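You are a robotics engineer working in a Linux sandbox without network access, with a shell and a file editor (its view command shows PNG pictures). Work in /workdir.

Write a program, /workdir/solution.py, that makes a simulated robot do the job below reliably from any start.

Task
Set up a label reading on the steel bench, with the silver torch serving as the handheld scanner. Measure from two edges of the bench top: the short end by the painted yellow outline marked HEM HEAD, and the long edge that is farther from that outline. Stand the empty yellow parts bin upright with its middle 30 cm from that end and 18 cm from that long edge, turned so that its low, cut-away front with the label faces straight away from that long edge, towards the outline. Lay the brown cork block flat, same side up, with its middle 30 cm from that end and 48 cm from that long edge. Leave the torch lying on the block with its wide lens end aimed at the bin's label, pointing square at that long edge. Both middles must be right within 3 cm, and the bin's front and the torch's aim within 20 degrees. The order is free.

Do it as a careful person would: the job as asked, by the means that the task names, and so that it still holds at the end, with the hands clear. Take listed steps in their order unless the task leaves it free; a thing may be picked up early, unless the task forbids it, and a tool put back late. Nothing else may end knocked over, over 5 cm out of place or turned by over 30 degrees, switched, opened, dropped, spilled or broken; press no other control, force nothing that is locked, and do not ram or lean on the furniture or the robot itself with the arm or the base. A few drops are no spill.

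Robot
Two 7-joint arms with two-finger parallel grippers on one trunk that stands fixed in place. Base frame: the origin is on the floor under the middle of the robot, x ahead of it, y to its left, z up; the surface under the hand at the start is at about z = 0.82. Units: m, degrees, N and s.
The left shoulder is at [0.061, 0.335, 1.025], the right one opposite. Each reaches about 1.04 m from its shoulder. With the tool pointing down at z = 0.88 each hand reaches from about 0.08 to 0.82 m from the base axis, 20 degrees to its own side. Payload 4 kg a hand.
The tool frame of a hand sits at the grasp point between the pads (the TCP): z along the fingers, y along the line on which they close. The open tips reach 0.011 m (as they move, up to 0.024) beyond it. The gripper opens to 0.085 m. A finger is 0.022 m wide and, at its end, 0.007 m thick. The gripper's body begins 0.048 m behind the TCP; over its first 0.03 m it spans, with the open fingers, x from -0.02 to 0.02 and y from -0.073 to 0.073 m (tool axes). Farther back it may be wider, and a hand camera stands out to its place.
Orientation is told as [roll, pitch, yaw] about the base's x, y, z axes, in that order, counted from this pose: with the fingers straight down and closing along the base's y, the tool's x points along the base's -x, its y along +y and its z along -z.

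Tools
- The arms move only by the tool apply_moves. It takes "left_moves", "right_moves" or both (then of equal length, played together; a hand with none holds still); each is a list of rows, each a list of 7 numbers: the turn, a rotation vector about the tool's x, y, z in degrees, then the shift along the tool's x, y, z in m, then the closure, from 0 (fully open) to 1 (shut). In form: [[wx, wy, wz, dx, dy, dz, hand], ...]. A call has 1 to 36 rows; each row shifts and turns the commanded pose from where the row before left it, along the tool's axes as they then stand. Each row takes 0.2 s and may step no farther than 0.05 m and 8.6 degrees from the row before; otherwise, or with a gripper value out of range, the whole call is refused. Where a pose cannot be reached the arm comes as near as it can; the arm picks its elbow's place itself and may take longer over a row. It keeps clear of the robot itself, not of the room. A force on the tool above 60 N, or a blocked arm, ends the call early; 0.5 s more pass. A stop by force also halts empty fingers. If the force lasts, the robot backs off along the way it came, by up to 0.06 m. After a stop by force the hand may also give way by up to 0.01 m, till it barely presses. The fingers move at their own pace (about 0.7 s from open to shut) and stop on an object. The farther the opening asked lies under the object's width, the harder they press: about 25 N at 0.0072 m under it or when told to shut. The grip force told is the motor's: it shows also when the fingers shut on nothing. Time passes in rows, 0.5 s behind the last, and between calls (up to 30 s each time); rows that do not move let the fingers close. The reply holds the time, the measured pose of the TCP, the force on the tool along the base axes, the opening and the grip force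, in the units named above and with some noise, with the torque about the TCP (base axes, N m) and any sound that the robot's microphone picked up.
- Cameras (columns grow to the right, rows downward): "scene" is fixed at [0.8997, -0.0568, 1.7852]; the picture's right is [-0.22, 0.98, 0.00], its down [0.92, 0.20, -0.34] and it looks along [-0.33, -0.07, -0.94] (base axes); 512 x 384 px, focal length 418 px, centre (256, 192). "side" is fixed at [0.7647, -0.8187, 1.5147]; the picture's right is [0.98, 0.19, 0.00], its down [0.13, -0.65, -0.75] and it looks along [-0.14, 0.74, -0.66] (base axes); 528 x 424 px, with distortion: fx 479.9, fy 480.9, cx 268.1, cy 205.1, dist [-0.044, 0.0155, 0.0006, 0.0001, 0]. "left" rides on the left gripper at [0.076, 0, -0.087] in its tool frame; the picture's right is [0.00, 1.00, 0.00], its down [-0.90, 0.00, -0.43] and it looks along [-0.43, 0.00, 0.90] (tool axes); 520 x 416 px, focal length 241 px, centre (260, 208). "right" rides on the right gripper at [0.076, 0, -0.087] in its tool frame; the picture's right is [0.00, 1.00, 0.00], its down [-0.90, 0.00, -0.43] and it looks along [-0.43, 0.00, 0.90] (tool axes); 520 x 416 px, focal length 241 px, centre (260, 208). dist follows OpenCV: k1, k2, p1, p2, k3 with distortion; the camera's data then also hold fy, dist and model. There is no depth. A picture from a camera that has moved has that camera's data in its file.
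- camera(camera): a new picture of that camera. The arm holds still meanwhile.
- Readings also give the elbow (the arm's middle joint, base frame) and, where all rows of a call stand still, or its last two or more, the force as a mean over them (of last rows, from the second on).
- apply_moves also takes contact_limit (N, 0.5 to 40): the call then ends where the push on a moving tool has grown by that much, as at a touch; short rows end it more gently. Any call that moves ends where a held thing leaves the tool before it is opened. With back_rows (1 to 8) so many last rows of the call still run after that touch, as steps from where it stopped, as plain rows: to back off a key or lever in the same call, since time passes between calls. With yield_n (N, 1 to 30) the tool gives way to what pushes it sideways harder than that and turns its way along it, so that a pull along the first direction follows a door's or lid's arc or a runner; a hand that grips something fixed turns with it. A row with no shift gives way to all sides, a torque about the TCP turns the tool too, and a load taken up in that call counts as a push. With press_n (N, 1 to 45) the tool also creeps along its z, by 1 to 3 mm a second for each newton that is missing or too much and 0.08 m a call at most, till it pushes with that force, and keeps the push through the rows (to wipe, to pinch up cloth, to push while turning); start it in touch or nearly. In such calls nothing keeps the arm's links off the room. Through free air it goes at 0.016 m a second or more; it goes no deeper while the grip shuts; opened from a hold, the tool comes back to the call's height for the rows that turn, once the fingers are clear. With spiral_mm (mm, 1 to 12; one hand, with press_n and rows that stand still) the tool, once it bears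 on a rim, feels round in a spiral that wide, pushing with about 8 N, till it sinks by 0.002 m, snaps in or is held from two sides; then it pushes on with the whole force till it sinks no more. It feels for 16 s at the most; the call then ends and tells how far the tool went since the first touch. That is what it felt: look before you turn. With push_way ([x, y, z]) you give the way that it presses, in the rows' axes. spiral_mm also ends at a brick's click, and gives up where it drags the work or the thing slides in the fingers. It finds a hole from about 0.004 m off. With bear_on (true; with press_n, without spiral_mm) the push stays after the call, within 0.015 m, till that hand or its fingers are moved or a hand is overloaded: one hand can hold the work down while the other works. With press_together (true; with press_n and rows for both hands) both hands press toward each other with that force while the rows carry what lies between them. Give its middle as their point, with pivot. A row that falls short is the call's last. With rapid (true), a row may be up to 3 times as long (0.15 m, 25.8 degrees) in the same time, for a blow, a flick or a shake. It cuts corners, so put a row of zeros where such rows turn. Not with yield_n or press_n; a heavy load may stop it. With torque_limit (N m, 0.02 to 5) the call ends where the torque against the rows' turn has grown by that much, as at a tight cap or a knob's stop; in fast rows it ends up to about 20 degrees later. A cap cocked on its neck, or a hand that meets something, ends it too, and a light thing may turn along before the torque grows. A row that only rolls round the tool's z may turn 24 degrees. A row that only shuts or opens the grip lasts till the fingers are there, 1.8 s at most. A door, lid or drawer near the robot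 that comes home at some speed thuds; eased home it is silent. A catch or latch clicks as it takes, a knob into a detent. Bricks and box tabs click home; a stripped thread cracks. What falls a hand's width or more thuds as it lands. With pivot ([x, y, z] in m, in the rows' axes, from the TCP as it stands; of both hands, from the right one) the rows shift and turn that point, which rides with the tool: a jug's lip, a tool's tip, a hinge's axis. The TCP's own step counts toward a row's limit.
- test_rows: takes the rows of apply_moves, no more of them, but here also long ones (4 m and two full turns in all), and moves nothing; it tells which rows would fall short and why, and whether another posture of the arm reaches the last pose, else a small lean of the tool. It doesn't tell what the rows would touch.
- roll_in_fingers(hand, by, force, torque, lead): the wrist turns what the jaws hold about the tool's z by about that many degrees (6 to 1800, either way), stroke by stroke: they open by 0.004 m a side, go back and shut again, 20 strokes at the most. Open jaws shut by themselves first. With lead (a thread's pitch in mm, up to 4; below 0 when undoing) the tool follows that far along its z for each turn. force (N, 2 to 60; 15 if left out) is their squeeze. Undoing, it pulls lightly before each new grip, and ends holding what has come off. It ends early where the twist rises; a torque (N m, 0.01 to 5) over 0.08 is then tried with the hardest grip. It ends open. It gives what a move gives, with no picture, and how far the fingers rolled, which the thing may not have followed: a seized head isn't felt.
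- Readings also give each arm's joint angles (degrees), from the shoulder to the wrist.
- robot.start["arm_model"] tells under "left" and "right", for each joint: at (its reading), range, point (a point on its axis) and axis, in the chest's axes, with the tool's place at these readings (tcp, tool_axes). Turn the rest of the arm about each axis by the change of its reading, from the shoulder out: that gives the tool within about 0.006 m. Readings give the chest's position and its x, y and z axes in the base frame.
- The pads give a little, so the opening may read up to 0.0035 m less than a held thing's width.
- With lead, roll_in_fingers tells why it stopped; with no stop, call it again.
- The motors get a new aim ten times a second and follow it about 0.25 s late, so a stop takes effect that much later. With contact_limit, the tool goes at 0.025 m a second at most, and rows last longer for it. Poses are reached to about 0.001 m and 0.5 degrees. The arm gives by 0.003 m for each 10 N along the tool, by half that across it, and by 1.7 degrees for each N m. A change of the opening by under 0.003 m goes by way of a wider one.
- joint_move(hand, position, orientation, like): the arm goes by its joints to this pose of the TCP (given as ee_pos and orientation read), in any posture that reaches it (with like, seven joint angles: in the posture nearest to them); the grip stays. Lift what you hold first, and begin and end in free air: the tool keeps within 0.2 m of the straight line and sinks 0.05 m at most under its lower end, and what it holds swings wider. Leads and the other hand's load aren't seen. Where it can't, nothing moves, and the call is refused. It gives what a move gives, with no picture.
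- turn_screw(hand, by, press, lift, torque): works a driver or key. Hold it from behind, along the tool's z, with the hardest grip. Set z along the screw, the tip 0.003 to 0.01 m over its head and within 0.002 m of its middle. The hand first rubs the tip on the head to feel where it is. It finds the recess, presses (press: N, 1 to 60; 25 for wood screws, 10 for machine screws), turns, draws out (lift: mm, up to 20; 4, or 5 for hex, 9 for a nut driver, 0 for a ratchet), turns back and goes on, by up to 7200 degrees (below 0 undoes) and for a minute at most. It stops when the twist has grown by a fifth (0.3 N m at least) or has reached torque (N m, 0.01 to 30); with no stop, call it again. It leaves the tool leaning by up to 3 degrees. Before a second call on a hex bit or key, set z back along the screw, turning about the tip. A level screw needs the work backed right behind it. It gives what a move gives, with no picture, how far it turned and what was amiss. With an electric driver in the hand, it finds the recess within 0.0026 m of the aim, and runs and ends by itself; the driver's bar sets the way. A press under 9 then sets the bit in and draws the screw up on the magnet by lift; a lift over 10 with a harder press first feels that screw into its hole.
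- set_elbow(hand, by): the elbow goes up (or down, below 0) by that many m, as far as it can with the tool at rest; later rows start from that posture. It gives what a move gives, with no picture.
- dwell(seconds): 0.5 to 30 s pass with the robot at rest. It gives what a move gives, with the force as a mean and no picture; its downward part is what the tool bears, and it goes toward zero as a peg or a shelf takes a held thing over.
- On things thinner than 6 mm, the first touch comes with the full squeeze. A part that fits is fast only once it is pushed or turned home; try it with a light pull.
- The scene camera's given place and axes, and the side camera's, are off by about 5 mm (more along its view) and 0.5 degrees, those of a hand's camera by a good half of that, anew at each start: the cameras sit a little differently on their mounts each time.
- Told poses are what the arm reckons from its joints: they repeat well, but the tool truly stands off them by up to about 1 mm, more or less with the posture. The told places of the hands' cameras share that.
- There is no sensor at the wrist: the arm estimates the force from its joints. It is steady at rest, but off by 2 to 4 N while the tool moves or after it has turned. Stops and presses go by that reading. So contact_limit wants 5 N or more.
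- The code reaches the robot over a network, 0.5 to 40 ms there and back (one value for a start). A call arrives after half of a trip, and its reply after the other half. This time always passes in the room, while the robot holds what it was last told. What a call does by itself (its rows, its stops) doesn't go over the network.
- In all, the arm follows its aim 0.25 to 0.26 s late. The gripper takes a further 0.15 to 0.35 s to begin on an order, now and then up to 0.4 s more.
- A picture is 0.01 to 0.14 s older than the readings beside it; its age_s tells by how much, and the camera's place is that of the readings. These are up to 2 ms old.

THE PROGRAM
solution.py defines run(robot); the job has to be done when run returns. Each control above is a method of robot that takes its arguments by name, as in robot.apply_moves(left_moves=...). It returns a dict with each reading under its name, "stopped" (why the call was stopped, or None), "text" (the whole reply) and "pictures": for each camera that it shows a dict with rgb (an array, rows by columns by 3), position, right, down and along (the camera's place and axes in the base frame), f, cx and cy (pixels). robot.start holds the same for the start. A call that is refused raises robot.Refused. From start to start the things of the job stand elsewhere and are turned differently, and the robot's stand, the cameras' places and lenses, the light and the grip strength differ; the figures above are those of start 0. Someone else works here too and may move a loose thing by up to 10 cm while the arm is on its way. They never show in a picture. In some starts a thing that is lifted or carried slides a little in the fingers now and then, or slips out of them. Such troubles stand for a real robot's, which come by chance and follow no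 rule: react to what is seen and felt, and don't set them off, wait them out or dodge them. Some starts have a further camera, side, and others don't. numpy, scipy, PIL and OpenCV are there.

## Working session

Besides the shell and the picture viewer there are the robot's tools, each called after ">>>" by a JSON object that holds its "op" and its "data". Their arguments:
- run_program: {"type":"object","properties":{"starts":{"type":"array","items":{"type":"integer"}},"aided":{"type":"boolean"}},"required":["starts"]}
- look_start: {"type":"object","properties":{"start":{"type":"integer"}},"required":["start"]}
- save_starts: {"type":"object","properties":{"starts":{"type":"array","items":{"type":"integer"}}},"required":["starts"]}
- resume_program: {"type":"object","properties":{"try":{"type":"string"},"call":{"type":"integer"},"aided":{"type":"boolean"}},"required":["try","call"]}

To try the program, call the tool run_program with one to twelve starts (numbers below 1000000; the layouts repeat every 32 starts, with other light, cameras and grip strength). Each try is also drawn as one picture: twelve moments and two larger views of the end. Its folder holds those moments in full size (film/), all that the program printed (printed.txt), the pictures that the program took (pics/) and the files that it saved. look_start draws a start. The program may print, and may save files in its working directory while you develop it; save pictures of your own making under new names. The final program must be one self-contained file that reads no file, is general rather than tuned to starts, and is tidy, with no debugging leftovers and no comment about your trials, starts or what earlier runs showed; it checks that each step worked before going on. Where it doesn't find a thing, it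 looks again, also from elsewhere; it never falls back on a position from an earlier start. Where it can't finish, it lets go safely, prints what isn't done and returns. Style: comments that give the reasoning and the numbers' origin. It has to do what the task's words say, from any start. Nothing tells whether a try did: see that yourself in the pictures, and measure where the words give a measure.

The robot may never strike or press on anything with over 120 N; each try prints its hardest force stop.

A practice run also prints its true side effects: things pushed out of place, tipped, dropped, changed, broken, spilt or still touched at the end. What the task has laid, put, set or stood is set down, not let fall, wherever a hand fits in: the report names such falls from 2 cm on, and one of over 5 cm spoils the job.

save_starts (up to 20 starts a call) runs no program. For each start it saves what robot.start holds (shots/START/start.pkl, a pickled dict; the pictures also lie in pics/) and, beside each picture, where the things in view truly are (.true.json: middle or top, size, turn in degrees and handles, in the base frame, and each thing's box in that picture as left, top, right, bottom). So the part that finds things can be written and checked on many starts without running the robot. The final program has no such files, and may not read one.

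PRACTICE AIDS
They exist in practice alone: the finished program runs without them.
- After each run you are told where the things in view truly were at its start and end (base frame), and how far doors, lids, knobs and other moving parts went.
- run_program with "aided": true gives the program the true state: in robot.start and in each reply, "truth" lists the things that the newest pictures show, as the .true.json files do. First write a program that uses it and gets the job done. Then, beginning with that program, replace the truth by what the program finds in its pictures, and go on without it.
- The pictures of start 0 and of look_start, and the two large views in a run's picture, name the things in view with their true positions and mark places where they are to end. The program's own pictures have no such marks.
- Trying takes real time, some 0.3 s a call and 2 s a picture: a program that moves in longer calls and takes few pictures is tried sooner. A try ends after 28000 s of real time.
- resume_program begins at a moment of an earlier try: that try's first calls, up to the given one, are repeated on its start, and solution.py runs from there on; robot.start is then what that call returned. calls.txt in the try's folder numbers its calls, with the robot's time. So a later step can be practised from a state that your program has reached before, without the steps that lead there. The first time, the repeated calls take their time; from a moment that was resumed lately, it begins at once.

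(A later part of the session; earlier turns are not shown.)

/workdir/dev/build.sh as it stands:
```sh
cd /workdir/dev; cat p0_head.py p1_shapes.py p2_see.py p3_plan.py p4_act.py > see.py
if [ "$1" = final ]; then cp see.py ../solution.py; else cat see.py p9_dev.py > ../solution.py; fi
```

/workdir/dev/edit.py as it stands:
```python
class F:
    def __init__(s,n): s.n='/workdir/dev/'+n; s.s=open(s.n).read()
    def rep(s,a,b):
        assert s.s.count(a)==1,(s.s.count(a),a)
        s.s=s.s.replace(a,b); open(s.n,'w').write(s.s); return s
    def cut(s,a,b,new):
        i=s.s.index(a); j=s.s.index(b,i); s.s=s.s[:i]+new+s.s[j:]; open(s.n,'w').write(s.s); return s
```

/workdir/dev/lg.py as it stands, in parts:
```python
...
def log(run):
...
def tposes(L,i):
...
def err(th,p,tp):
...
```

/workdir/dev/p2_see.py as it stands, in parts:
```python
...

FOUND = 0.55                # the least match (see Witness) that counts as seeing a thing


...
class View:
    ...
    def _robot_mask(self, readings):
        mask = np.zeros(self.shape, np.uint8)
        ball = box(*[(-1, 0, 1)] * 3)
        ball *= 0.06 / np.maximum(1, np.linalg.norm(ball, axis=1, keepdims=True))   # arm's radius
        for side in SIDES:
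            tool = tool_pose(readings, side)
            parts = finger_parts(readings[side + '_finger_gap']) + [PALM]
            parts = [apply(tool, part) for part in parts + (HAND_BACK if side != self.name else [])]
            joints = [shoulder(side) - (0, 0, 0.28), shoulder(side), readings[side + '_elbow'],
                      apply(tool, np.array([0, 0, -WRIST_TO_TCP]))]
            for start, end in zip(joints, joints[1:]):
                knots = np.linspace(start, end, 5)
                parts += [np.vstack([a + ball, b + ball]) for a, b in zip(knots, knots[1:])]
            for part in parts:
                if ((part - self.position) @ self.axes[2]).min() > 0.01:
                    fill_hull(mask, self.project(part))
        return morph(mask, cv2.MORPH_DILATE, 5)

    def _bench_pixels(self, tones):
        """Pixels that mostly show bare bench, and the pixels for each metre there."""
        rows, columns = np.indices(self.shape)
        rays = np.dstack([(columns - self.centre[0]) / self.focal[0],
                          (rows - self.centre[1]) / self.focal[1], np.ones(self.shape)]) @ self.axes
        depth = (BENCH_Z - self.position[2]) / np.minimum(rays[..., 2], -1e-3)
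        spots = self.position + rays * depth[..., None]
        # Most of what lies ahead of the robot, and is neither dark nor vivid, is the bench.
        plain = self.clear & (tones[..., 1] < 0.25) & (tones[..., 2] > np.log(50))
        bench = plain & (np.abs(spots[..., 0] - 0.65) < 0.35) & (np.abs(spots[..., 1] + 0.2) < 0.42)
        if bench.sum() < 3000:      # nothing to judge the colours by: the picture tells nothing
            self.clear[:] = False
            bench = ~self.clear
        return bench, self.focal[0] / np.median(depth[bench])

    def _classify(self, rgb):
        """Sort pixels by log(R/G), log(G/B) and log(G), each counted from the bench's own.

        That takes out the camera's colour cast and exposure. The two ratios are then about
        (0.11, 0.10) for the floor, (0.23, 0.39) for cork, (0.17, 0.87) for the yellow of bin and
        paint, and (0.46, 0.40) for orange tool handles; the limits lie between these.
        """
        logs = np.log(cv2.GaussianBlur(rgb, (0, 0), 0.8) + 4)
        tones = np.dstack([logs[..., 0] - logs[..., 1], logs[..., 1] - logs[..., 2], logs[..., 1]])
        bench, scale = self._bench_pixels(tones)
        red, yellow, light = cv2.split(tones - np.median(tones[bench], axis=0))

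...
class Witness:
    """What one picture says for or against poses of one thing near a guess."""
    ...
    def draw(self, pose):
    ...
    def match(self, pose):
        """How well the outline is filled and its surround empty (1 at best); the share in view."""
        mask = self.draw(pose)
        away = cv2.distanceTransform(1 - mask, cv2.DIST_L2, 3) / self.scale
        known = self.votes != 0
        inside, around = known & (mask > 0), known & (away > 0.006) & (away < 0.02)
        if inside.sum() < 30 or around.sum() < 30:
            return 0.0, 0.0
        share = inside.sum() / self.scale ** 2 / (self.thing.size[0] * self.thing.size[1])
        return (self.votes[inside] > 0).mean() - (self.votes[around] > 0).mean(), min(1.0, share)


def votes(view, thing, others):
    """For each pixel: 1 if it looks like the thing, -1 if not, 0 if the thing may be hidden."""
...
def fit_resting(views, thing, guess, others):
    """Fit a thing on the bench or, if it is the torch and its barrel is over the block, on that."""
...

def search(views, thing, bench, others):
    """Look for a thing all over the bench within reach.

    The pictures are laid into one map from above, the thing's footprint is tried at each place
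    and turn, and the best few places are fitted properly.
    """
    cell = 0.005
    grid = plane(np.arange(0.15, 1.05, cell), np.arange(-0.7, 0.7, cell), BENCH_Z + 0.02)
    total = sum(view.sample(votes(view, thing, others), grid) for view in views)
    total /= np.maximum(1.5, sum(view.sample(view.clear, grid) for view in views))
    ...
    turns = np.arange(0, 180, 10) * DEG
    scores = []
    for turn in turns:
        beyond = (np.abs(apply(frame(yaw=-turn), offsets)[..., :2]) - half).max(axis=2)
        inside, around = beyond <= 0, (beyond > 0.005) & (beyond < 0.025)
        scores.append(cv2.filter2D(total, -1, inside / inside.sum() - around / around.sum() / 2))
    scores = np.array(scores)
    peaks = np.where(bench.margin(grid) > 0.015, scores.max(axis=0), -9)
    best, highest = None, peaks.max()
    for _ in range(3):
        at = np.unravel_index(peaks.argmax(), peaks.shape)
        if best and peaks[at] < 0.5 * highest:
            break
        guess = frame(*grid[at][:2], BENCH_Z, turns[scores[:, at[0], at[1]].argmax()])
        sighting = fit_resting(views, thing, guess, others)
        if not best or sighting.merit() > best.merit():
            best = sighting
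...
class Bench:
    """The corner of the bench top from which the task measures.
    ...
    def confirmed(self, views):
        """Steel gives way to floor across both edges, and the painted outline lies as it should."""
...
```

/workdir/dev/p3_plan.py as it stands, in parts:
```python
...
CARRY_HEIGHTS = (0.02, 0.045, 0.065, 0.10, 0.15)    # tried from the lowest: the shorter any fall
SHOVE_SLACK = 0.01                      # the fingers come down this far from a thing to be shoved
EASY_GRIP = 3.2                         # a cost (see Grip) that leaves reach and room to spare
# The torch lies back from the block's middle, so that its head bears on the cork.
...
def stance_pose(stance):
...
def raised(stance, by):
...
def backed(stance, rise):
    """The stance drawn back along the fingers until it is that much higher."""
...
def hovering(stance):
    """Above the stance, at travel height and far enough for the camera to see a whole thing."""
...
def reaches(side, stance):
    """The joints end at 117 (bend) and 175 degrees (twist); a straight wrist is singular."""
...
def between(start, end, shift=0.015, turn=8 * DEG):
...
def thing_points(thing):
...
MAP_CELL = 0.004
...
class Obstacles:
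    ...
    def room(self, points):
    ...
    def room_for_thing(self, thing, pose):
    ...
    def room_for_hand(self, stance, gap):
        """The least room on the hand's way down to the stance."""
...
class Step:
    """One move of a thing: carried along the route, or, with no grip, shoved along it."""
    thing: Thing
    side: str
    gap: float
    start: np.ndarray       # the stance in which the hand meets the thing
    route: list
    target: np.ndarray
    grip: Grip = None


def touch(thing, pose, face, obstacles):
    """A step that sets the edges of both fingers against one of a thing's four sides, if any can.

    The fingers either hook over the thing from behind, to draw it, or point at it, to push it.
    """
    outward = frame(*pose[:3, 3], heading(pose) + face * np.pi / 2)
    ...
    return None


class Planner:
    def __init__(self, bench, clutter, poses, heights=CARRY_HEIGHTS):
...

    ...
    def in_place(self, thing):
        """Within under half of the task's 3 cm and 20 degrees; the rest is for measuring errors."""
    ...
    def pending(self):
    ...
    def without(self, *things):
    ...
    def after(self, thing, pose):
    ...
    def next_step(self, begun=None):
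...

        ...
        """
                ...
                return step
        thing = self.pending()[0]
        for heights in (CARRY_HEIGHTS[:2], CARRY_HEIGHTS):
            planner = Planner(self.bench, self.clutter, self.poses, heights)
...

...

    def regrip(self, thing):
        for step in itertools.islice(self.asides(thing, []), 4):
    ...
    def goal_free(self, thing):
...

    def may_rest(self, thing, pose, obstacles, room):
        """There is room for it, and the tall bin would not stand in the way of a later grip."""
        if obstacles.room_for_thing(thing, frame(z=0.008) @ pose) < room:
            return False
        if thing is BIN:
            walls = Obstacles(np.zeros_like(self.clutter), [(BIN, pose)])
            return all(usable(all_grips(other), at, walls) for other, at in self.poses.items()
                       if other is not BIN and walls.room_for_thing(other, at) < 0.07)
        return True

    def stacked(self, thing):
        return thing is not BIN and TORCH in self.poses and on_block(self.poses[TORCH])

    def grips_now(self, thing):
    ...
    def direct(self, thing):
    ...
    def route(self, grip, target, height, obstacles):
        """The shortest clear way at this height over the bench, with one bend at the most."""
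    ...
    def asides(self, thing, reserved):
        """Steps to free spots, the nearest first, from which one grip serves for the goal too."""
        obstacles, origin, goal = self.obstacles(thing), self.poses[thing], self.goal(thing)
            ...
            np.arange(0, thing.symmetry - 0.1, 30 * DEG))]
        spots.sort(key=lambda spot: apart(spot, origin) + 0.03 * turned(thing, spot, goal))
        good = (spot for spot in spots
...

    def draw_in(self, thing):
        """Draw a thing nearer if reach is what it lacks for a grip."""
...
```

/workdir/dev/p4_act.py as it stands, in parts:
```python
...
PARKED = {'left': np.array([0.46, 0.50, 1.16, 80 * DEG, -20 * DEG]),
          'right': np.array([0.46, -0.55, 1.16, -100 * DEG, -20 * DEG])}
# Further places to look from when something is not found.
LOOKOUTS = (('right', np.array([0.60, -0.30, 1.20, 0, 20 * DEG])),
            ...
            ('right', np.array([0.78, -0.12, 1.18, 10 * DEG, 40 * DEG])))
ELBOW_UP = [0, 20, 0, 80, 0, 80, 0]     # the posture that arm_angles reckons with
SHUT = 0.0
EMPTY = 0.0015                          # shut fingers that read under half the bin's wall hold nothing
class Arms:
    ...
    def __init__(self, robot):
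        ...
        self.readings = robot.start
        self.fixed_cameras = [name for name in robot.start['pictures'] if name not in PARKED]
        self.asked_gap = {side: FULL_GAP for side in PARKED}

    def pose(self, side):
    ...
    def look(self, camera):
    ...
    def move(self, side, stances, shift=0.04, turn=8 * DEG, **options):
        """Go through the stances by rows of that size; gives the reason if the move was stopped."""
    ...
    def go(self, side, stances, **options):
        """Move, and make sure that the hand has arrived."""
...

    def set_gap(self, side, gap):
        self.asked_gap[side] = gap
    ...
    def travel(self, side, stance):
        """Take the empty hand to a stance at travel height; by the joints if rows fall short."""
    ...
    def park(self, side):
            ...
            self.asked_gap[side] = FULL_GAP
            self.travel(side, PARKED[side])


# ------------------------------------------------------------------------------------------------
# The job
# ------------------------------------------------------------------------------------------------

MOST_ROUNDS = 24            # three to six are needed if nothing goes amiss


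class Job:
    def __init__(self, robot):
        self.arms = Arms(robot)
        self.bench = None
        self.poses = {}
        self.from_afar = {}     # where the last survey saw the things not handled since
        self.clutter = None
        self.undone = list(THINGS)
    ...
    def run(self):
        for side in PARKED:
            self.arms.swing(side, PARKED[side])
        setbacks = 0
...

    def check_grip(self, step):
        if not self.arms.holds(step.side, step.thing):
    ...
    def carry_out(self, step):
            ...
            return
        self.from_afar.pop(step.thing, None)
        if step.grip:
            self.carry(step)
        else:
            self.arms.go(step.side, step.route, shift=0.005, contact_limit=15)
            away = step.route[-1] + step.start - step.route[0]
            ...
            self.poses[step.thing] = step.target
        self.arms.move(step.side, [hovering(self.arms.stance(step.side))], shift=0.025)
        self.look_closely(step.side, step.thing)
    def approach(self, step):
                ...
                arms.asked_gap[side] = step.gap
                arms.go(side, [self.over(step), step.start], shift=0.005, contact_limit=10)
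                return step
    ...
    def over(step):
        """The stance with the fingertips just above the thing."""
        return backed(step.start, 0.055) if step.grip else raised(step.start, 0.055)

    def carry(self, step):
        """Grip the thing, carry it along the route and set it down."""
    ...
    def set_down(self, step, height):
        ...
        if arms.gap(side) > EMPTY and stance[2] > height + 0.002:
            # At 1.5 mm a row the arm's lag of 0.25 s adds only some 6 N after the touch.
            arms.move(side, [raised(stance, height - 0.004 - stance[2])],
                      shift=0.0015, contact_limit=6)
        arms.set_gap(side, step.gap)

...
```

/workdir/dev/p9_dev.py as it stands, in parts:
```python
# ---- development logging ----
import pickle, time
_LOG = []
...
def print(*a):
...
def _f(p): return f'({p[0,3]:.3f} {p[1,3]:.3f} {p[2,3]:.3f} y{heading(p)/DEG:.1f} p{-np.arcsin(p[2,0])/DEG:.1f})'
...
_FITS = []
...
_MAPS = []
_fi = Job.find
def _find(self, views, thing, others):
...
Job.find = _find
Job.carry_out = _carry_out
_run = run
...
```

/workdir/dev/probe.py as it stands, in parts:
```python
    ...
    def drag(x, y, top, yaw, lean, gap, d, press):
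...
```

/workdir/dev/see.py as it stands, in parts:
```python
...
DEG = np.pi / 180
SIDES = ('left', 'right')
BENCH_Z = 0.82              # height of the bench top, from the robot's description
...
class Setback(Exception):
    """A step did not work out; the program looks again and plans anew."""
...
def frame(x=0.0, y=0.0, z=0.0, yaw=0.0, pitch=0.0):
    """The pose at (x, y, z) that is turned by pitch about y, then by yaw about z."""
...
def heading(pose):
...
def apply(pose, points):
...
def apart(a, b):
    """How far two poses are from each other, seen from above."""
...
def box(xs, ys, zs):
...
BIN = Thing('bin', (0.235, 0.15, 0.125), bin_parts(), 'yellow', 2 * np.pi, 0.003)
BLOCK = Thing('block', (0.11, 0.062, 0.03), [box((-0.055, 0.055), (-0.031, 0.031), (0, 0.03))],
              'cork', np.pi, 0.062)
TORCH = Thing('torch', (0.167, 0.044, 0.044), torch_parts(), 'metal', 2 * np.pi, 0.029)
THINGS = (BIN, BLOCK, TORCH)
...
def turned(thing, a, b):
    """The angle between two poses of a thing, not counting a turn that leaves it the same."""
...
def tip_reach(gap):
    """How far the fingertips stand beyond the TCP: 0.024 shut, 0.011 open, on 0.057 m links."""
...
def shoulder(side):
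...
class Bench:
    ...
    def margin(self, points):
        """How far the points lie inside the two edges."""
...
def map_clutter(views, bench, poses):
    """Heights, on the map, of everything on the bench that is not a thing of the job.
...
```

```bash
cd /workdir/dev; export OMP_NUM_THREADS=1 OPENBLAS_NUM_THREADS=1; cat > e.py <<'E'
from edit import F
f=F('p3_plan.py')
f.cut("def touch(thing","class Planner","")
f.cut("SHOVE_SLACK","EASY_GRIP","")
f.rep("shoved along it","dragged along it")
f.s=f.s[:f.s.index("    def draw_in(self, thing):")]+'''    def drag(self, thing, wanted):
        """Slide a low thing by the fingertips on its top, just till the wanted one can be gripped.

        That needs neither room beside it nor the reach to come down on it squarely. The torch is
        touched behind its switch and slid lengthwise only, or it would roll.
        """
        if thing is BIN or self.stacked(thing) or self.grips_now(wanted):
            return None
        obstacles, origin = self.obstacles(thing), self.poses[thing]
        spot, gap, ways = {BLOCK: ((0, 0, 0.03), 0.03, 12), TORCH: ((-0.04, 0, 0.031), 0, 2)}[thing]
        spot = apply(origin, np.array(spot))
        hands = []
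        for lean, turn, side in itertools.product(
                np.arange(15, 50, 6) * DEG, np.array([0, -30, 30]) * DEG,
                sorted(SIDES, key=lambda side: abs(spot[1] - shoulder(side)[1]))):
            yaw = np.arctan2(*(spot - shoulder(side))[1::-1]) + turn
            tips = apply(stance_pose([0, 0, 0, yaw, lean]), np.array([-0.011, 0, tip_reach(gap)]))
            hands.append((side, np.array([*spot - tips, yaw, lean])))
        # It may slide along what it already lies against, but not into anything.
        points = apply(origin, thing_points(thing) * (1 - 0.01 / np.array(thing.size)))
        for (need, ease), length, turn in itertools.product(
                ((0.025, EASY_GRIP), (MAP_CELL, np.inf)), np.arange(0.015, 0.26, 0.015),
                np.arange(ways) * 2 * np.pi / ways):
            way = frame(yaw=heading(origin) + turn)[:3, 0]
            shifts = np.linspace(0, length + 0.01, 9)[:, None] * way    # some to spare, as it lags
            target = frame(*shifts[-1]) @ origin
            if (self.bench.margin(target[:3, 3]) < 0.08 or obstacles.room(points + shifts[-1]) < need
                    or not all(obstacles.room(points + shift) for shift in shifts[2:])):
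                continue
            costs = self.after(thing, frame(*way * length) @ origin).grips_now(wanted).values()
            if min(costs, default=np.inf) < ease:
                for side, start in hands:
                    path = [start + (*shift, 0, 0) for shift in shifts]
                    if (all(reaches(side, stance) for stance in (*path, hovering(start)))
                            and all(obstacles.room_for_hand(stance, gap) for stance in path)):
                        return Step(thing, side, gap, start, [start, path[-1]], target)
        return None
'''
f.cut("        thing = self.pending()[0]\n","    def regrip",'''        thing, *loose = self.pending()
        others = [other for other in THINGS if other is not thing]
        for heights, movable in ((CARRY_HEIGHTS[:2], loose), (CARRY_HEIGHTS, loose),
                                 (CARRY_HEIGHTS, others)):
            planner = Planner(self.bench, self.clutter, self.poses, heights)
            step = planner.advance(thing) or planner.make_room(thing, movable[::-1])
            if step:
                return step
        raise Setback(f'there is no clear way to move the {thing.name}')

    def make_room(self, thing, movable):
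        """Find which other things of the job keep this one from moving, and move one of them."""
        for count in (1, 2):
            wishes = [(blockers, self.without(*blockers).advance(thing))
                      for blockers in itertools.combinations(movable, count)]
            wishes = [(blocker, wish) for blockers, wish in wishes if wish for blocker in blockers]
            for blocker, wish in wishes:
                held = np.linalg.inv(stance_pose(wish.route[0])) @ self.poses[thing]
                swept = [(thing, stance_pose(stance) @ held)
                         for leg in zip(wish.route, wish.route[1:]) for stance in between(*leg)]
                onward = blocker is BLOCK and not self.in_place(BLOCK) and self.goal_free(BLOCK)
                step = ((onward and self.direct(BLOCK)) or next(self.asides(blocker, swept), None)
                        or self.drag(blocker, thing) or self.drag(blocker, blocker))
                if step:
                    return step
            if wishes:
                break
        return None

    def advance(self, thing):
        """Straight to the goal; else to a spot for a better grip; else to any grip at all."""
        if not self.goal_free(thing):
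            return None
        return self.direct(thing) or self.regrip(thing) or self.drag(thing, thing)

''')
f.cut("    def may_rest(","    def stacked",'''    def may_rest(self, thing, pose, obstacles, room):
        """There is room for it, and it would not keep the fingers from a thing that comes later."""
        if obstacles.room_for_thing(thing, frame(z=0.008) @ pose) < room:
            return False
        for other in THINGS[THINGS.index(thing) + 1:]:
            if other in self.poses and apart(pose, self.poses[other]) < 0.3:
                placed, gone = self.after(thing, pose), self.without(thing)
                if not placed.grips_now(other) and gone.grips_now(other):
                    return False
        return True

''')
f.rep("spots.sort(key=lambda spot: apart(spot, origin) + 0.03 * turned(thing, spot, goal))","spots.sort(key=lambda spot: apart(spot, origin) + 0.6 * apart(spot, goal)\n                   + 0.03 * turned(thing, spot, goal))")
f.rep("Steps to free spots, the nearest first,","Steps to free spots, the least detour first,")
f=F('p4_act.py')
f.cut("            self.arms.go(step.side, step.route, shift=0.005","        self.arms.move(step.side, [hovering","            self.drag(step)\n")
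f.rep("return backed(step.start, 0.055) if step.grip else raised(step.start, 0.055)","return backed(step.start, 0.055 if step.grip else 0.03)")
f.rep("    def carry(self, step):",'''    def drag(self, step):
        """Feel for the thing's top, then slide it; the rubber pads hold better than the bench."""
        arms, side = self.arms, step.side
        if not arms.lower(side, step.start[2] - 0.008):
            raise Setback(f'the {step.thing.name} is not under the fingertips')
        arms.move(side, [arms.stance(side) + step.route[-1] - step.start], shift=0.005,
                  press_n=6, push_way=(-arms.pose(side)[2, :3]).tolist())
        self.poses[step.thing] = step.target

    def carry(self, step):''')
f.cut("            # At 1.5 mm a row","        arms.set_gap(side, step.gap)","            arms.lower(side, height - 0.005)\n")
f.rep("    def set_gap(self",'''    def lower(self, side, floor):
        """Go straight down, to that height at the most; tells whether something was touched."""
        stance = self.stance(side)
        # At 1.5 mm a row the arm's lag of 0.25 s adds only some 6 N after the touch.
        return self.move(side, [raised(stance, floor - stance[2])], shift=0.0015, contact_limit=6)

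    def set_gap(self''')
f.rep("""                arms.go(side, [self.over(step), step.start], shift=0.005, contact_limit=10)""","""                end = step.start if step.grip else raised(step.start, 0.008)
                arms.go(side, [self.over(step), end], shift=0.005, contact_limit=10)""")
E
python3 e.py; sh build.sh; python3 fb.py bad_near0.pkl bad_move0.pkl
```

```text
0 26 True 1s [31, 8, 0] DRAW torch r lean33 [-0.06 -0.04] | torch:r l31 h.045
1 7 True 1s [32, 0, 0] DRAW torch l lean33 [0.1  0.05] | torch:r l37 h.045
2 20 True 1s [32, 0, 0] DRAW torch l lean33 [-0.11  0.03] | torch:l l18 h.020 A[0.77 0.17] | torch:l l31 h.045
3 25 True 1s [36, 0, 0] DRAW torch l lean27 [-0.08  0.03] | torch:l l31 h.045
4 0 True 1s [33, 0, 0] DRAW torch r lean33 [-0.11 -0.03] | torch:r l18 h.020 A[ 0.81 -0.13] | torch:r l37 h.045
5 30 True 1s [36, 0, 0] DRAW torch l lean39 [ 0.04 -0.01] | torch:l l37 h.045
6 15 True 2s [32, 0, 0] DRAW torch l lean27 [-0.05  0.  ] | torch:l l18 h.020 A[0.77 0.07] | torch:r l31 h.045
7 14 True 2s [38, 0, 14] DRAW block r lean15 [-0.06  0.08] | block:l l31 h.020 | torch:r l31 h.045
8 10 True 5s [32, 0, 34] DRAW block r lean27 [-0.12 -0.06] | block:r l31 h.020 | torch:r l0 h.020 A[ 0.61 -0.29] | torch:r l31 h.045
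9 0 True 3s [33, 8, 32] torch:r l0 h.020 A[ 0.53 -0.33] | torch:r l37 h.045
```

```bash
cd /workdir/dev; export OMP_NUM_THREADS=1 OPENBLAS_NUM_THREADS=1; cat > e.py <<'E'
from edit import F
f=F('p2_see.py')
f.rep("FOUND = 0.55                # the least match (see Witness) that counts as seeing a thing\n",
"""# Matches (see Witness): a thing in full view gives 0.75 to 0.95, other metal up to about 0.65.
PLAIN = 0.72                # the thing, beyond doubt
FOUND = 0.55                # enough to measure it where it is expected
GLIMPSED = 0.4              # enough to bear out a known pose from afar, or when it is half hidden
""")
f.rep('''def search(views, thing, bench, others):
    """Look for a thing all over the bench within reach.''','''def search(views, thing, bench, others, spot=None):
    """Look for a thing all over the bench within reach, or within 0.2 m of a spot.''')
f.rep("""    best, highest = None""","""    if spot is not None:
        peaks[np.linalg.norm(grid - spot, axis=2) > 0.2] = -9
    best, highest = None""")
f=F('p4_act.py')
f.cut("# Further places","ELBOW_UP","")
f.rep("        self.from_afar = {}     # where the last survey saw the things not handled since\n","")
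f.rep("        self.from_afar.pop(step.thing, None)\n","")
f.cut("        for side in PARKED:\n            self.arms.park(side)","    def check_grip",'''        for side in SIDES:
            self.arms.park(side)
        views = [self.arms.look(camera) for camera in (*self.arms.fixed_cameras, *SIDES)]
        self.bench = self.bench or self.find_bench(views)
        for thing in THINGS:
            self.poses[thing] = self.find(views, thing)
        self.clutter = map_clutter(views, self.bench, self.poses)

    def find_bench(self, views):
        """If these views leave the corner in doubt, look along the bench's near part too."""
        more = (self.arms.look_at(spot) for spot in box([0.5], (0.3, 0, -0.3), [BENCH_Z]))
        for seen in itertools.accumulate(([view] for view in more), initial=views):
            bench = Bench(seen)
            if bench.confirmed(seen):
                return bench
        raise Setback('the corner of the bench by the painted outline is not to be seen')

    def find(self, views, thing):
        """Where the thing is. Whatever the far views leave in doubt is looked at from close by."""
        known, others = self.poses.get(thing), self.others(thing)
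        if known is not None:
            sighting = fit(views, thing, known, others, either_way=False)
            if (sighting.match > GLIMPSED and apart(known, sighting.pose) < 0.016
                    and turned(thing, known, sighting.pose) < 12 * DEG):
                return known
        hint = search(views, thing, self.bench, others)
        if known is None and hint.match > PLAIN:
            return hint.pose
        places = [hint.pose, known] if hint.match > PLAIN else [known, hint.pose]
        places += [self.bench.place(*place) for place in box((0.15, 0.42), (0.15, 0.42, 0.7), [0])]
        for spot in (place[:3, 3] for place in places if place is not None):
            sighting = search([self.arms.look_at(spot)], thing, self.bench, others, spot)
            expected = known is not None and apart(known, sighting.pose) < 0.03
            if sighting.match > (FOUND if expected else PLAIN):
                return sighting.pose
        raise Setback(f'the {thing.name} is not to be seen')

    def look_closely(self, side, thing):
        """Measure the thing with the hand's camera; gives how far its ends were off."""
        views, known = [self.arms.look(side)], self.poses[thing]
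        if thing is TORCH and apart(known, self.poses[BLOCK]) < 0.18:   # it may have nudged its bed
            bed = fit(views, BLOCK, self.poses[BLOCK], self.others(BLOCK))
            if bed.match > GLIMPSED:
                self.poses[BLOCK] = bed.pose
        sighting = fit_resting(views, thing, known, self.others(thing))
        if sighting.match < FOUND:
            raise Setback(f'the {thing.name} is not where it was')
        self.poses[thing] = sighting.pose
        return apart(known, sighting.pose) + turned(thing, known, sighting.pose) * thing.size[0] / 2

''')
f.rep('''            self.travel(side, PARKED[side])
''','''            self.travel(side, PARKED[side])

    def look_at(self, spot):
        """A picture of a spot on the bench, by the nearer hand pointing at it from 0.28 m above."""
        side = min(SIDES, key=lambda side: abs(spot[1] - shoulder(side)[1]))
        way = spot - shoulder(side)
        yaw, distance = np.arctan2(way[1], way[0]), np.hypot(way[0], way[1])
        out = np.clip(distance - 0.1, 0.35, 0.6)        # well within reach and clear of the trunk
        place = apply(frame(*shoulder(side)[:2], BENCH_Z, yaw), np.array([out, 0, 0.28]))
        self.travel(side, np.array([*place, yaw, min(np.arctan2(distance - out, 0.28), 45 * DEG)]))
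        view = self.look(side)
        self.park(side)
        return view
''')
f.s=f.s.replace("for side in PARKED","for side in SIDES").replace("name not in PARKED","name not in SIDES"); f.rep("SHUT = 0.0","SHUT = 0.0")
f=F('p9_dev.py')
f.cut("_fi = Job.find","Job.carry_out = ",'''_fit = fit
def fit(views, thing, guess, others, either_way=True):
    r = _fit(views, thing, guess, others, either_way)
    if not either_way or (thing is BLOCK and sys._getframe(1).f_code.co_name == 'look_closely'):
        print(f'  FIND {thing.name} {_f(r.pose)} m{r.match:.2f} nv{len(views)}')
        _FITS.append(('fit', len(_LOG), len(views), thing.name, guess, r.pose, r.match, None))
    return r
''')
f.rep("import pickle, time","import pickle, time, sys")
E
python3 e.py; sh build.sh; python3 - <<'E'
from lg import *
L=log('006_start9'); b=Bench([view(L,i) for i in range(4)])
for X,i in ((L,46),(log('005_start1'),26),(log('005_start1'),33)):
    v=view(X,i); T=tposes(X,i); P={BIN:T[BIN]}
    for th in (BLOCK,TORCH):
        g=search([v],th,b,P,T[th][:3,3]); P[th]=g.pose; print(i,err(th,g.pose,T[th]),round(g.match,2))
    w=Witness(v,BLOCK,P[BLOCK],{}); m=w.draw(P[BLOCK]); print((w.votes[m>0]>0).sum(),(w.votes[m>0]<0).sum(),(w.votes[m>0]==0).sum(),w.match(P[BLOCK]))
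E
```

```text
46 block   -1    3   0 a   0 0.64
46 torch   -0    5  21 a   3 0.88
1925 223 3101 (np.float64(0.8907835751285498), np.float64(0.5100983466901508))
26 block   -3   -1   0 a  -1 0.55
26 torch    2   -1   5 a   0 0.8
1400 288 2948 (np.float64(0.8293838862559242), np.float64(0.4455552214238693))
33 block    4   -1   0 a   1 0.6
33 torch    7    1   5 a   1 0.82
799 149 1386 (np.float64(0.8421065431243084), np.float64(0.5096408783481898))
```

```bash
cd /workdir/dev; export OMP_NUM_THREADS=1 OPENBLAS_NUM_THREADS=1; cat > e.py <<'E'
from edit import F
f=F('p2_see.py')
f.rep("""        return (self.votes[inside] > 0).mean()""","""        if self.thing is BLOCK:
            share *= 2          # the torch may cover the other half
        return (self.votes[inside] > 0).mean()""")
E
python3 e.py; sh build.sh; (timeout 1500 python3 fz.py near 1 150 > a.txt 2>&1 &  timeout 1500 python3 fz.py move 1 200 > b.txt 2>&1 &)
```

```text
(no output)
```

>>> {"op": "run_program", "data": {"starts": [9,2,3,4,5,6,10,13,20,26], "aided": true}}

```text
start 9: the program ran to its end; ended at 208 s after 122 calls; force stops 0; side effects: none; picture: runs/008_start9/film.png
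truly, at the start (base frame, m): parts bin middle [0.641, 0.178, 0.882], turned 50.0 degrees; sanding block middle [0.632, -0.06, 0.835], turned -90.0 degrees; torch middle [0.451, -0.084, 0.842], turned 135.0 degrees
truly, at the end (base frame, m): parts bin middle [0.478, 0.041, 0.882], turned 90.0 degrees; sanding block middle [0.781, 0.04, 0.835], turned 180.0 degrees; torch middle [0.796, 0.042, 0.871], turned 179.0 degrees; cross screwdriver middle [0.4, -0.474, 0.835], turned -90.0 degrees; locating pin middle [0.66, -0.659, 0.868], turned -90.0 degrees; 50 mm flat hem roller middle [0.66, -0.477, 0.845], turned -90.0 degrees; 50 mm bevelled hem roller middle [0.66, -0.403, 0.845], turned -90.0 degrees; roller rack middle [0.66, -0.44, 0.843], turned -90.0 degrees; pin block middle [0.66, -0.715, 0.837], turned -90.0 degrees; 58 mm bevelled hem roller middle [0.66, -0.33, 0.845], turned -90.0 degrees
Looking again: the left hand was stopped: stopped in row 9 (left hand): the held thing left the tool; the commanded pose is now the measured one.
The bin, the block and the torch are in place.

start 2: the program ran to its end; ended at 172 s after 98 calls; force stops 0; side effects: none; picture: runs/008_start2/film.png
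truly, at the start (base frame, m): parts bin middle [0.729, 0.196, 0.882], turned 50.0 degrees; sanding block middle [0.743, -0.097, 0.835], turned -90.0 degrees; torch middle [0.595, -0.21, 0.842], turned -29.0 degrees; cross screwdriver middle [0.502, -0.45, 0.835], turned -90.0 degrees; 58 mm bevelled hem roller middle [0.66, -0.38, 0.845], turned -90.0 degrees; 50 mm bevelled hem roller middle [0.66, -0.453, 0.845], turned -90.0 degrees
truly, at the end (base frame, m): parts bin middle [0.472, -0.003, 0.882], turned 90.0 degrees; sanding block middle [0.782, -0.004, 0.835], turned 179.0 degrees; torch middle [0.795, -0.003, 0.871], turned -180.0 degrees; cross screwdriver middle [0.507, -0.453, 0.835], turned -60.0 degrees; 50 mm flat hem roller middle [0.66, -0.527, 0.845], turned -90.0 degrees; 50 mm bevelled hem roller middle [0.66, -0.453, 0.845], turned -90.0 degrees; locating pin middle [0.66, -0.709, 0.868], turned -90.0 degrees; roller rack middle [0.66, -0.49, 0.843], turned -90.0 degrees; 58 mm bevelled hem roller middle [0.66, -0.38, 0.845], turned -90.0 degrees; pin block middle [0.66, -0.765, 0.837], turned -90.0 degrees
Looking again: the block is not under the fingertips.
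The bin, the block and the torch are in place.

start 3: the program ran to its end; ended at 113 s after 62 calls; force stops 0; side effects: none; picture: runs/008_start3/film.png
truly, at the start (base frame, m): parts bin middle [0.68, 0.101, 0.882], turned 50.0 degrees; sanding block middle [0.708, -0.111, 0.835], turned -90.0 degrees; torch middle [0.569, -0.233, 0.842], turned 113.0 degrees; cross screwdriver middle [0.4, -0.383, 0.835], turned -90.0 degrees; 58 mm bevelled hem roller middle [0.66, -0.38, 0.845], turned -90.0 degrees; 50 mm bevelled hem roller middle [0.66, -0.453, 0.845], turned -90.0 degrees; roller rack middle [0.66, -0.49, 0.843], turned -90.0 degrees; 50 mm flat hem roller middle [0.66, -0.527, 0.845], turned -90.0 degrees
truly, at the end (base frame, m): parts bin middle [0.476, 0.0, 0.882], turned 90.0 degrees; sanding block middle [0.783, -0.002, 0.835], turned 180.0 degrees; torch middle [0.796, -0.003, 0.871], turned 180.0 degrees; 50 mm flat hem roller middle [0.66, -0.527, 0.845], turned -90.0 degrees; cross screwdriver middle [0.4, -0.383, 0.835], turned -90.0 degrees; 50 mm bevelled hem roller middle [0.66, -0.453, 0.845], turned -90.0 degrees; locating pin middle [0.66, -0.709, 0.868], turned -90.0 degrees; roller rack middle [0.66, -0.49, 0.843], turned -90.0 degrees; 58 mm bevelled hem roller middle [0.66, -0.38, 0.845], turned -90.0 degrees; pin block middle [0.66, -0.765, 0.837], turned -90.0 degrees
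The bin, the block and the torch are in place.

start 4: the program ran to its end; ended at 254 s after 154 calls; force stops 0; side effects: none; picture: runs/008_start4/film.png
truly, at the start (base frame, m): parts bin middle [0.626, 0.049, 0.882], turned 50.0 degrees; sanding block middle [0.73, -0.228, 0.835], turned -90.0 degrees; torch middle [0.502, -0.353, 0.842], turned 167.0 degrees; cross screwdriver middle [0.4, -0.51, 0.835], turned -90.0 degrees; 58 mm bevelled hem roller middle [0.66, -0.38, 0.845], turned -90.0 degrees
truly, at the end (base frame, m): parts bin middle [0.48, 0.005, 0.882], turned 90.0 degrees; sanding block middle [0.788, 0.005, 0.835], turned 180.0 degrees; torch middle [0.799, 0.015, 0.869], turned -177.0 degrees; cross screwdriver middle [0.4, -0.51, 0.835], turned -90.0 degrees; 50 mm flat hem roller middle [0.66, -0.527, 0.845], turned -90.0 degrees; 50 mm bevelled hem roller middle [0.66, -0.453, 0.845], turned -90.0 degrees; locating pin middle [0.66, -0.709, 0.868], turned -90.0 degrees; roller rack middle [0.66, -0.49, 0.843], turned -90.0 degrees; 58 mm bevelled hem roller middle [0.66, -0.38, 0.845], turned -90.0 degrees; pin block middle [0.66, -0.765, 0.837], turned -90.0 degrees
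Looking again: the right hand fell short.
Looking again: the right hand was stopped: stopped in row 9 (right hand): the held thing left the tool; the commanded pose is now the measured one.
Looking again: the right hand was stopped: stopped in row 11 (right hand): the held thing left the tool; the commanded pose is now the measured one.
The bin, the block and the torch are in place.

start 5: the program ran to its end; ended at 230 s after 127 calls; force stops 0; side effects: none; picture: runs/008_start5/film.png
truly, at the start (base frame, m): parts bin middle [0.715, 0.095, 0.882], turned 50.0 degrees; sanding block middle [0.716, -0.237, 0.835], turned -90.0 degrees; torch middle [0.564, -0.238, 0.842], turned 12.0 degrees; cross screwdriver middle [0.45, -0.418, 0.835], turned -90.0 degrees
truly, at the end (base frame, m): parts bin middle [0.527, 0.0, 0.882], turned 91.0 degrees; sanding block middle [0.839, 0.002, 0.835], turned -180.0 degrees; torch middle [0.85, -0.002, 0.871], turned 180.0 degrees; cross screwdriver middle [0.45, -0.418, 0.835], turned -90.0 degrees; 50 mm flat hem roller middle [0.71, -0.527, 0.845], turned -90.0 degrees; 50 mm bevelled hem roller middle [0.71, -0.453, 0.845], turned -90.0 degrees; locating pin middle [0.71, -0.709, 0.868], turned -90.0 degrees; roller rack middle [0.71, -0.49, 0.843], turned -90.0 degrees; locating pin middle [0.71, -0.746, 0.868], turned -90.0 degrees; 58 mm bevelled hem roller middle [0.71, -0.38, 0.845], turned -90.0 degrees
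Looking again: the block does not lie still.
The bin, the block and the torch are in place.

start 6: the program ran to its end; ended at 309 s after 146 calls; force stops 0; side effects: none; picture: runs/008_start6/film.png
truly, at the start (base frame, m): parts bin middle [0.789, 0.083, 0.882], turned 50.0 degrees; sanding block middle [0.818, -0.302, 0.835], turned -90.0 degrees; torch middle [0.668, -0.314, 0.842], turned 20.0 degrees; cross screwdriver middle [0.518, -0.5, 0.835], turned -90.0 degrees; 58 mm bevelled hem roller middle [0.71, -0.43, 0.845], turned -90.0 degrees; 50 mm bevelled hem roller middle [0.71, -0.503, 0.845], turned -90.0 degrees; roller rack middle [0.71, -0.54, 0.843], turned -90.0 degrees
truly, at the end (base frame, m): parts bin middle [0.528, -0.055, 0.882], turned 90.0 degrees; sanding block middle [0.835, -0.056, 0.835], turned 0.0 degrees; torch middle [0.849, -0.055, 0.871], turned 179.0 degrees; cross screwdriver middle [0.518, -0.5, 0.835], turned -90.0 degrees; 50 mm flat hem roller middle [0.71, -0.577, 0.845], turned -90.0 degrees; 50 mm bevelled hem roller middle [0.71, -0.503, 0.845], turned -90.0 degrees; roller rack middle [0.71, -0.54, 0.843], turned -90.0 degrees; 58 mm bevelled hem roller middle [0.71, -0.43, 0.845], turned -90.0 degrees; locating pin middle [0.71, -0.759, 0.868], turned -90.0 degrees
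Looking again: the right hand was stopped: stopped in row 11 (right hand): the held thing left the tool; the commanded pose is now the measured one.
Looking again: the right hand was stopped: stopped in row 20 (right hand): the held thing left the tool; the commanded pose is now the measured one.
The bin, the block and the torch are in place.

start 10: the program ran to its end; ended at 175 s after 96 calls; force stops 0; side effects: none; picture: runs/008_start10/film.png
truly, at the start (base frame, m): parts bin middle [0.738, 0.11, 0.882], turned 50.0 degrees; sanding block middle [0.776, -0.135, 0.835], turned -90.0 degrees; torch middle [0.603, -0.321, 0.842], turned -71.0 degrees; cross screwdriver middle [0.525, -0.5, 0.835], turned -90.0 degrees; 58 mm bevelled hem roller middle [0.71, -0.43, 0.845], turned -90.0 degrees; 50 mm bevelled hem roller middle [0.71, -0.503, 0.845], turned -90.0 degrees; roller rack middle [0.71, -0.54, 0.843], turned -90.0 degrees
truly, at the end (base frame, m): parts bin middle [0.528, -0.051, 0.882], turned 90.0 degrees; sanding block middle [0.833, -0.053, 0.835], turned 179.0 degrees; torch middle [0.846, -0.051, 0.871], turned 179.0 degrees; cross screwdriver middle [0.525, -0.5, 0.835], turned -90.0 degrees; 50 mm flat hem roller middle [0.71, -0.577, 0.845], turned -90.0 degrees; 50 mm bevelled hem roller middle [0.71, -0.503, 0.845], turned -90.0 degrees; roller rack middle [0.71, -0.54, 0.843], turned -90.0 degrees; 58 mm bevelled hem roller middle [0.71, -0.43, 0.845], turned -90.0 degrees; locating pin middle [0.71, -0.759, 0.868], turned -90.0 degrees
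The bin, the block and the torch are in place.

start 13: the program ran to its end; ended at 211 s after 116 calls; force stops 0; side effects: none; picture: runs/008_start13/film.png
truly, at the start (base frame, m): parts bin middle [0.734, 0.081, 0.882], turned 50.0 degrees; sanding block middle [0.814, -0.308, 0.835], turned -90.0 degrees; torch middle [0.535, -0.226, 0.842], turned 76.0 degrees; cross screwdriver middle [0.45, -0.569, 0.835], turned -90.0 degrees; 58 mm bevelled hem roller middle [0.71, -0.43, 0.845], turned -90.0 degrees; 50 mm bevelled hem roller middle [0.71, -0.503, 0.845], turned -90.0 degrees
truly, at the end (base frame, m): parts bin middle [0.527, -0.049, 0.882], turned 90.0 degrees; sanding block middle [0.83, -0.05, 0.835], turned -180.0 degrees; torch middle [0.846, -0.053, 0.871], turned 179.0 degrees; cross screwdriver middle [0.45, -0.569, 0.835], turned -90.0 degrees; 50 mm flat hem roller middle [0.71, -0.577, 0.845], turned -90.0 degrees; 50 mm bevelled hem roller middle [0.71, -0.503, 0.845], turned -90.0 degrees; roller rack middle [0.71, -0.54, 0.843], turned -90.0 degrees; 58 mm bevelled hem roller middle [0.71, -0.43, 0.845], turned -90.0 degrees; locating pin middle [0.71, -0.759, 0.868], turned -90.0 degrees
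The bin, the block and the torch are in place.

start 20: the program ran to its end; ended at 167 s after 97 calls; force stops 0; side effects: none; picture: runs/008_start20/film.png
truly, at the start (base frame, m): parts bin middle [0.67, 0.103, 0.882], turned 50.0 degrees; sanding block middle [0.609, -0.242, 0.835], turned -90.0 degrees; torch middle [0.519, -0.253, 0.842], turned 79.0 degrees; cross screwdriver middle [0.45, -0.452, 0.835], turned -90.0 degrees; 58 mm bevelled hem roller middle [0.71, -0.33, 0.845], turned -90.0 degrees; 50 mm bevelled hem roller middle [0.71, -0.403, 0.845], turned -90.0 degrees; roller rack middle [0.71, -0.44, 0.843], turned -90.0 degrees; 50 mm flat hem roller middle [0.71, -0.477, 0.845], turned -90.0 degrees
truly, at the end (base frame, m): parts bin middle [0.524, 0.05, 0.882], turned 91.0 degrees; sanding block middle [0.834, 0.049, 0.835], turned -180.0 degrees; torch middle [0.849, 0.048, 0.871], turned 180.0 degrees; cross screwdriver middle [0.45, -0.452, 0.835], turned -90.0 degrees; locating pin middle [0.71, -0.659, 0.868], turned -90.0 degrees; 50 mm flat hem roller middle [0.71, -0.477, 0.845], turned -90.0 degrees; 50 mm bevelled hem roller middle [0.71, -0.403, 0.845], turned -90.0 degrees; roller rack middle [0.71, -0.44, 0.843], turned -90.0 degrees; pin block middle [0.71, -0.715, 0.837], turned -90.0 degrees; locating pin middle [0.654, -0.775, 0.826], turned -176.0 degrees
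Looking again: the block does not lie still.
The bin, the block and the torch are in place.

start 26: the program ran to its end; ended at 274 s after 137 calls; force stops 0; side effects: none; picture: runs/008_start26/film.png
truly, at the start (base frame, m): parts bin middle [0.694, 0.129, 0.882], turned 50.0 degrees; sanding block middle [0.776, -0.251, 0.835], turned -90.0 degrees; torch middle [0.544, -0.136, 0.842], turned -149.0 degrees; cross screwdriver middle [0.495, -0.5, 0.835], turned -90.0 degrees; 58 mm bevelled hem roller middle [0.71, -0.43, 0.845], turned -90.0 degrees; 50 mm bevelled hem roller middle [0.71, -0.503, 0.845], turned -90.0 degrees; roller rack middle [0.71, -0.54, 0.843], turned -90.0 degrees; 50 mm flat hem roller middle [0.71, -0.577, 0.845], turned -90.0 degrees
truly, at the end (base frame, m): parts bin middle [0.526, -0.049, 0.882], turned 90.0 degrees; sanding block middle [0.832, -0.053, 0.835], turned 180.0 degrees; torch middle [0.847, -0.051, 0.871], turned 180.0 degrees; cross screwdriver middle [0.495, -0.5, 0.835], turned -90.0 degrees; 50 mm flat hem roller middle [0.71, -0.577, 0.845], turned -90.0 degrees; 50 mm bevelled hem roller middle [0.71, -0.503, 0.845], turned -90.0 degrees; roller rack middle [0.71, -0.54, 0.843], turned -90.0 degrees; 58 mm bevelled hem roller middle [0.71, -0.43, 0.845], turned -90.0 degrees; locating pin middle [0.71, -0.759, 0.868], turned -90.0 degrees
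Looking again: the right hand fell short.
Looking again: the block is not under the fingertips.
The bin, the block and the torch are in place.
```

```bash
cd /workdir/dev; cat a.txt b.txt; for s in 2 4 5 20 26; do echo == $s; python3 sh.py 008_start$s | cut -c1-90; done; head -4 ../runs/008_start2/dev.txt | cut -c1-150
```

```text
0 L 11 torch [ 0.61 -0.04] -109 [-0.12 -0.04] 12 bin:r l0 y59>-0 h0.020 g0.050 | bin:r l0 y-0>59 h0.020 g0.050 | bin:r l0 y59>-0 h0.020 g0.050
1 L 14 torch [0.7  0.03] 126 [-0.08 -0.02] 12 DRAW torch l lean15 [ 0.01 -0.02] | DRAW torch l lean15 [-0.01  0.02] | DRAW torch l lean15 [ 0.01 -0.02]
2 L 29 torch [ 0.72 -0.03] 104 [-0.11 -0.03] 12 bin:r l0 y-1>59 h0.020 g0.050 | bin:r l0 y59>-1 h0.020 g0.050 | bin:r l0 y-1>59 h0.020 g0.050
3 L 0 torch [ 0.74 -0.05] 132 [-0.1  -0.04] 12 bin:r l0 y-1>59 h0.020 g0.050 | bin:r l0 y59>-1 h0.020 g0.050 | bin:r l0 y-1>59 h0.020 g0.050
4 L 25 torch [ 0.67 -0.  ] -100 [-0.11  0.  ] 12 bin:r l0 y60>1 h0.020 g0.050 | bin:r l0 y1>60 h0.020 g0.050 | bin:r l0 y60>1 h0.020 g0.050
failed 5 of 150 [ 0 80 48 11  4  2  0  0  0  0  0  0  5] 469 s
== 2
1 STEP bin left  lean10 yaw-40 h0.020 to (0.479 -0.004 0.820 y0.0 p-0.0) bench (0.299 0.29
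2 STEP block right draw lean15 yaw19 h0.000 to (0.708 -0.079 0.820 y91.5 p-0.0)
Looking again: the block is not under the fingertips.
3 STEP block right  lean37 yaw90 h0.020 to (0.779 -0.004 0.820 y0.0 p-0.0)
4 STEP torch right  lean0 yaw151 h0.020 to (0.599 -0.204 0.820 y180.0 p-0.0)
5 STEP torch right  lean25 yaw0 h0.045 to (0.793 -0.002 0.850 y180.0 p-0.0)
The bin, the block and the torch are in place.

== 4
1 STEP bin left  lean0 yaw-40 h0.020 to (0.482 0.005 0.820 y0.0 p-0.0) bench (0.302 0.305 
2 STEP block right draw lean15 yaw9 h0.000 to (0.701 -0.205 0.820 y91.0 p-0.0)
3 STEP block right  lean25 yaw89 h0.020 to (0.782 0.005 0.820 y0.0 p-0.0)
4 STEP torch right  lean0 yaw-13 h0.020 to (0.522 -0.315 0.820 y-150.0 p-0.0)
Looking again: the right hand fell short.
5 STEP torch right  lean31 yaw29 h0.045 to (0.798 0.012 0.850 y180.0 p-0.0)
Looking again: the right hand was stopped: stopped in row 9 (right hand): the held thing l
6 STEP torch right  lean31 yaw34 h0.045 to (0.798 0.012 0.850 y180.0 p-0.0)
Looking again: the right hand was stopped: stopped in row 11 (right hand): the held thing 
7 STEP torch right  lean10 yaw24 h0.020 to (0.682 -0.155 0.820 y180.0 p-0.0)
8 STEP torch left  lean31 yaw-1 h0.045 to (0.798 0.012 0.850 y180.0 p-0.0)
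The bin, the block and the torch are in place.

== 5
1 STEP bin left  lean10 yaw-40 h0.020 to (0.533 0.002 0.820 y0.0 p-0.0) bench (0.353 0.302
2 STEP block right  lean18 yaw90 h0.020 to (0.773 -0.198 0.820 y0.0 p-0.0)
Looking again: the block does not lie still.
3 STEP block right  lean10 yaw90 h0.020 to (0.773 -0.198 0.820 y0.0 p-0.0)
4 STEP block right  lean31 yaw85 h0.020 to (0.833 0.002 0.820 y0.0 p-0.0)
5 STEP torch right  lean0 yaw11 h0.020 to (0.573 -0.238 0.820 y150.0 p-0.0)
6 STEP torch left  lean37 yaw-29 h0.045 to (0.851 -0.002 0.850 y180.0 p-0.0)
The bin, the block and the torch are in place.

== 20
1 STEP bin left  lean10 yaw-40 h0.020 to (0.530 0.050 0.820 y0.0 p-0.0) bench (0.350 0.350
2 STEP block right draw lean15 yaw9 h0.000 to (0.629 -0.205 0.820 y90.0 p-0.0)
Looking again: the block does not lie still.
3 STEP block right draw lean15 yaw9 h0.000 to (0.647 -0.218 0.820 y90.0 p-0.0)
4 STEP block right  lean37 yaw90 h0.020 to (0.830 0.050 0.820 y0.0 p-0.0)
5 STEP torch left  lean37 yaw-101 h0.045 to (0.852 0.048 0.850 y180.0 p-0.0)
The bin, the block and the torch are in place.

== 26
1 STEP torch right  lean0 yaw32 h0.020 to (0.604 -0.251 0.820 y-150.5 p-0.0) bench (0.349 
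Looking again: the right hand fell short.
2 STEP bin left  lean10 yaw-41 h0.020 to (0.526 -0.050 0.820 y-0.5 p-0.0)
3 STEP block right draw lean15 yaw7 h0.000 to (0.701 -0.287 0.820 y86.9 p-0.0)
Looking again: the block is not under the fingertips.
4 STEP torch right  lean0 yaw26 h0.020 to (0.564 -0.251 0.820 y149.5 p-0.0)
5 STEP block right draw lean21 yaw11 h0.000 to (0.708 -0.187 0.820 y90.0 p-0.0)
6 STEP block right  lean25 yaw92 h0.020 to (0.826 -0.053 0.820 y-0.5 p-0.0)
7 STEP torch right  lean31 yaw-30 h0.045 to (0.841 -0.051 0.850 y179.5 p-0.0)
The bin, the block and the torch are in place.

  mv t5.6 r8 j l n0 [0.4597, 0.5002, 1.1599] F [-1.6, 1.2, 3.4] g 0.0851 0.2 q [-19, 28, 29, 55, -26, 116, -42] 
  mv t16.1 r22 j r n0 [0.4599, -0.55, 1.1606] F [0.8, 0.5, -1.8] g 0.0851 0.2 q [-27, 28, 27, 54, -29, 112, -56] 
  pic0 scene s bin[0.729, 0.196, 0.882]y50.0t0 block[0.743, -0.097, 0.835]y-90.0t0 torch[0.595, -0.21, 0.842]y-29.0t0
  pic1 side s bin[0.729, 0.196, 0.882]y50.0t0 block[0.743, -0.097, 0.835]y-90.0t0 torch[0.595, -0.21, 0.842]y-29.0t0
```

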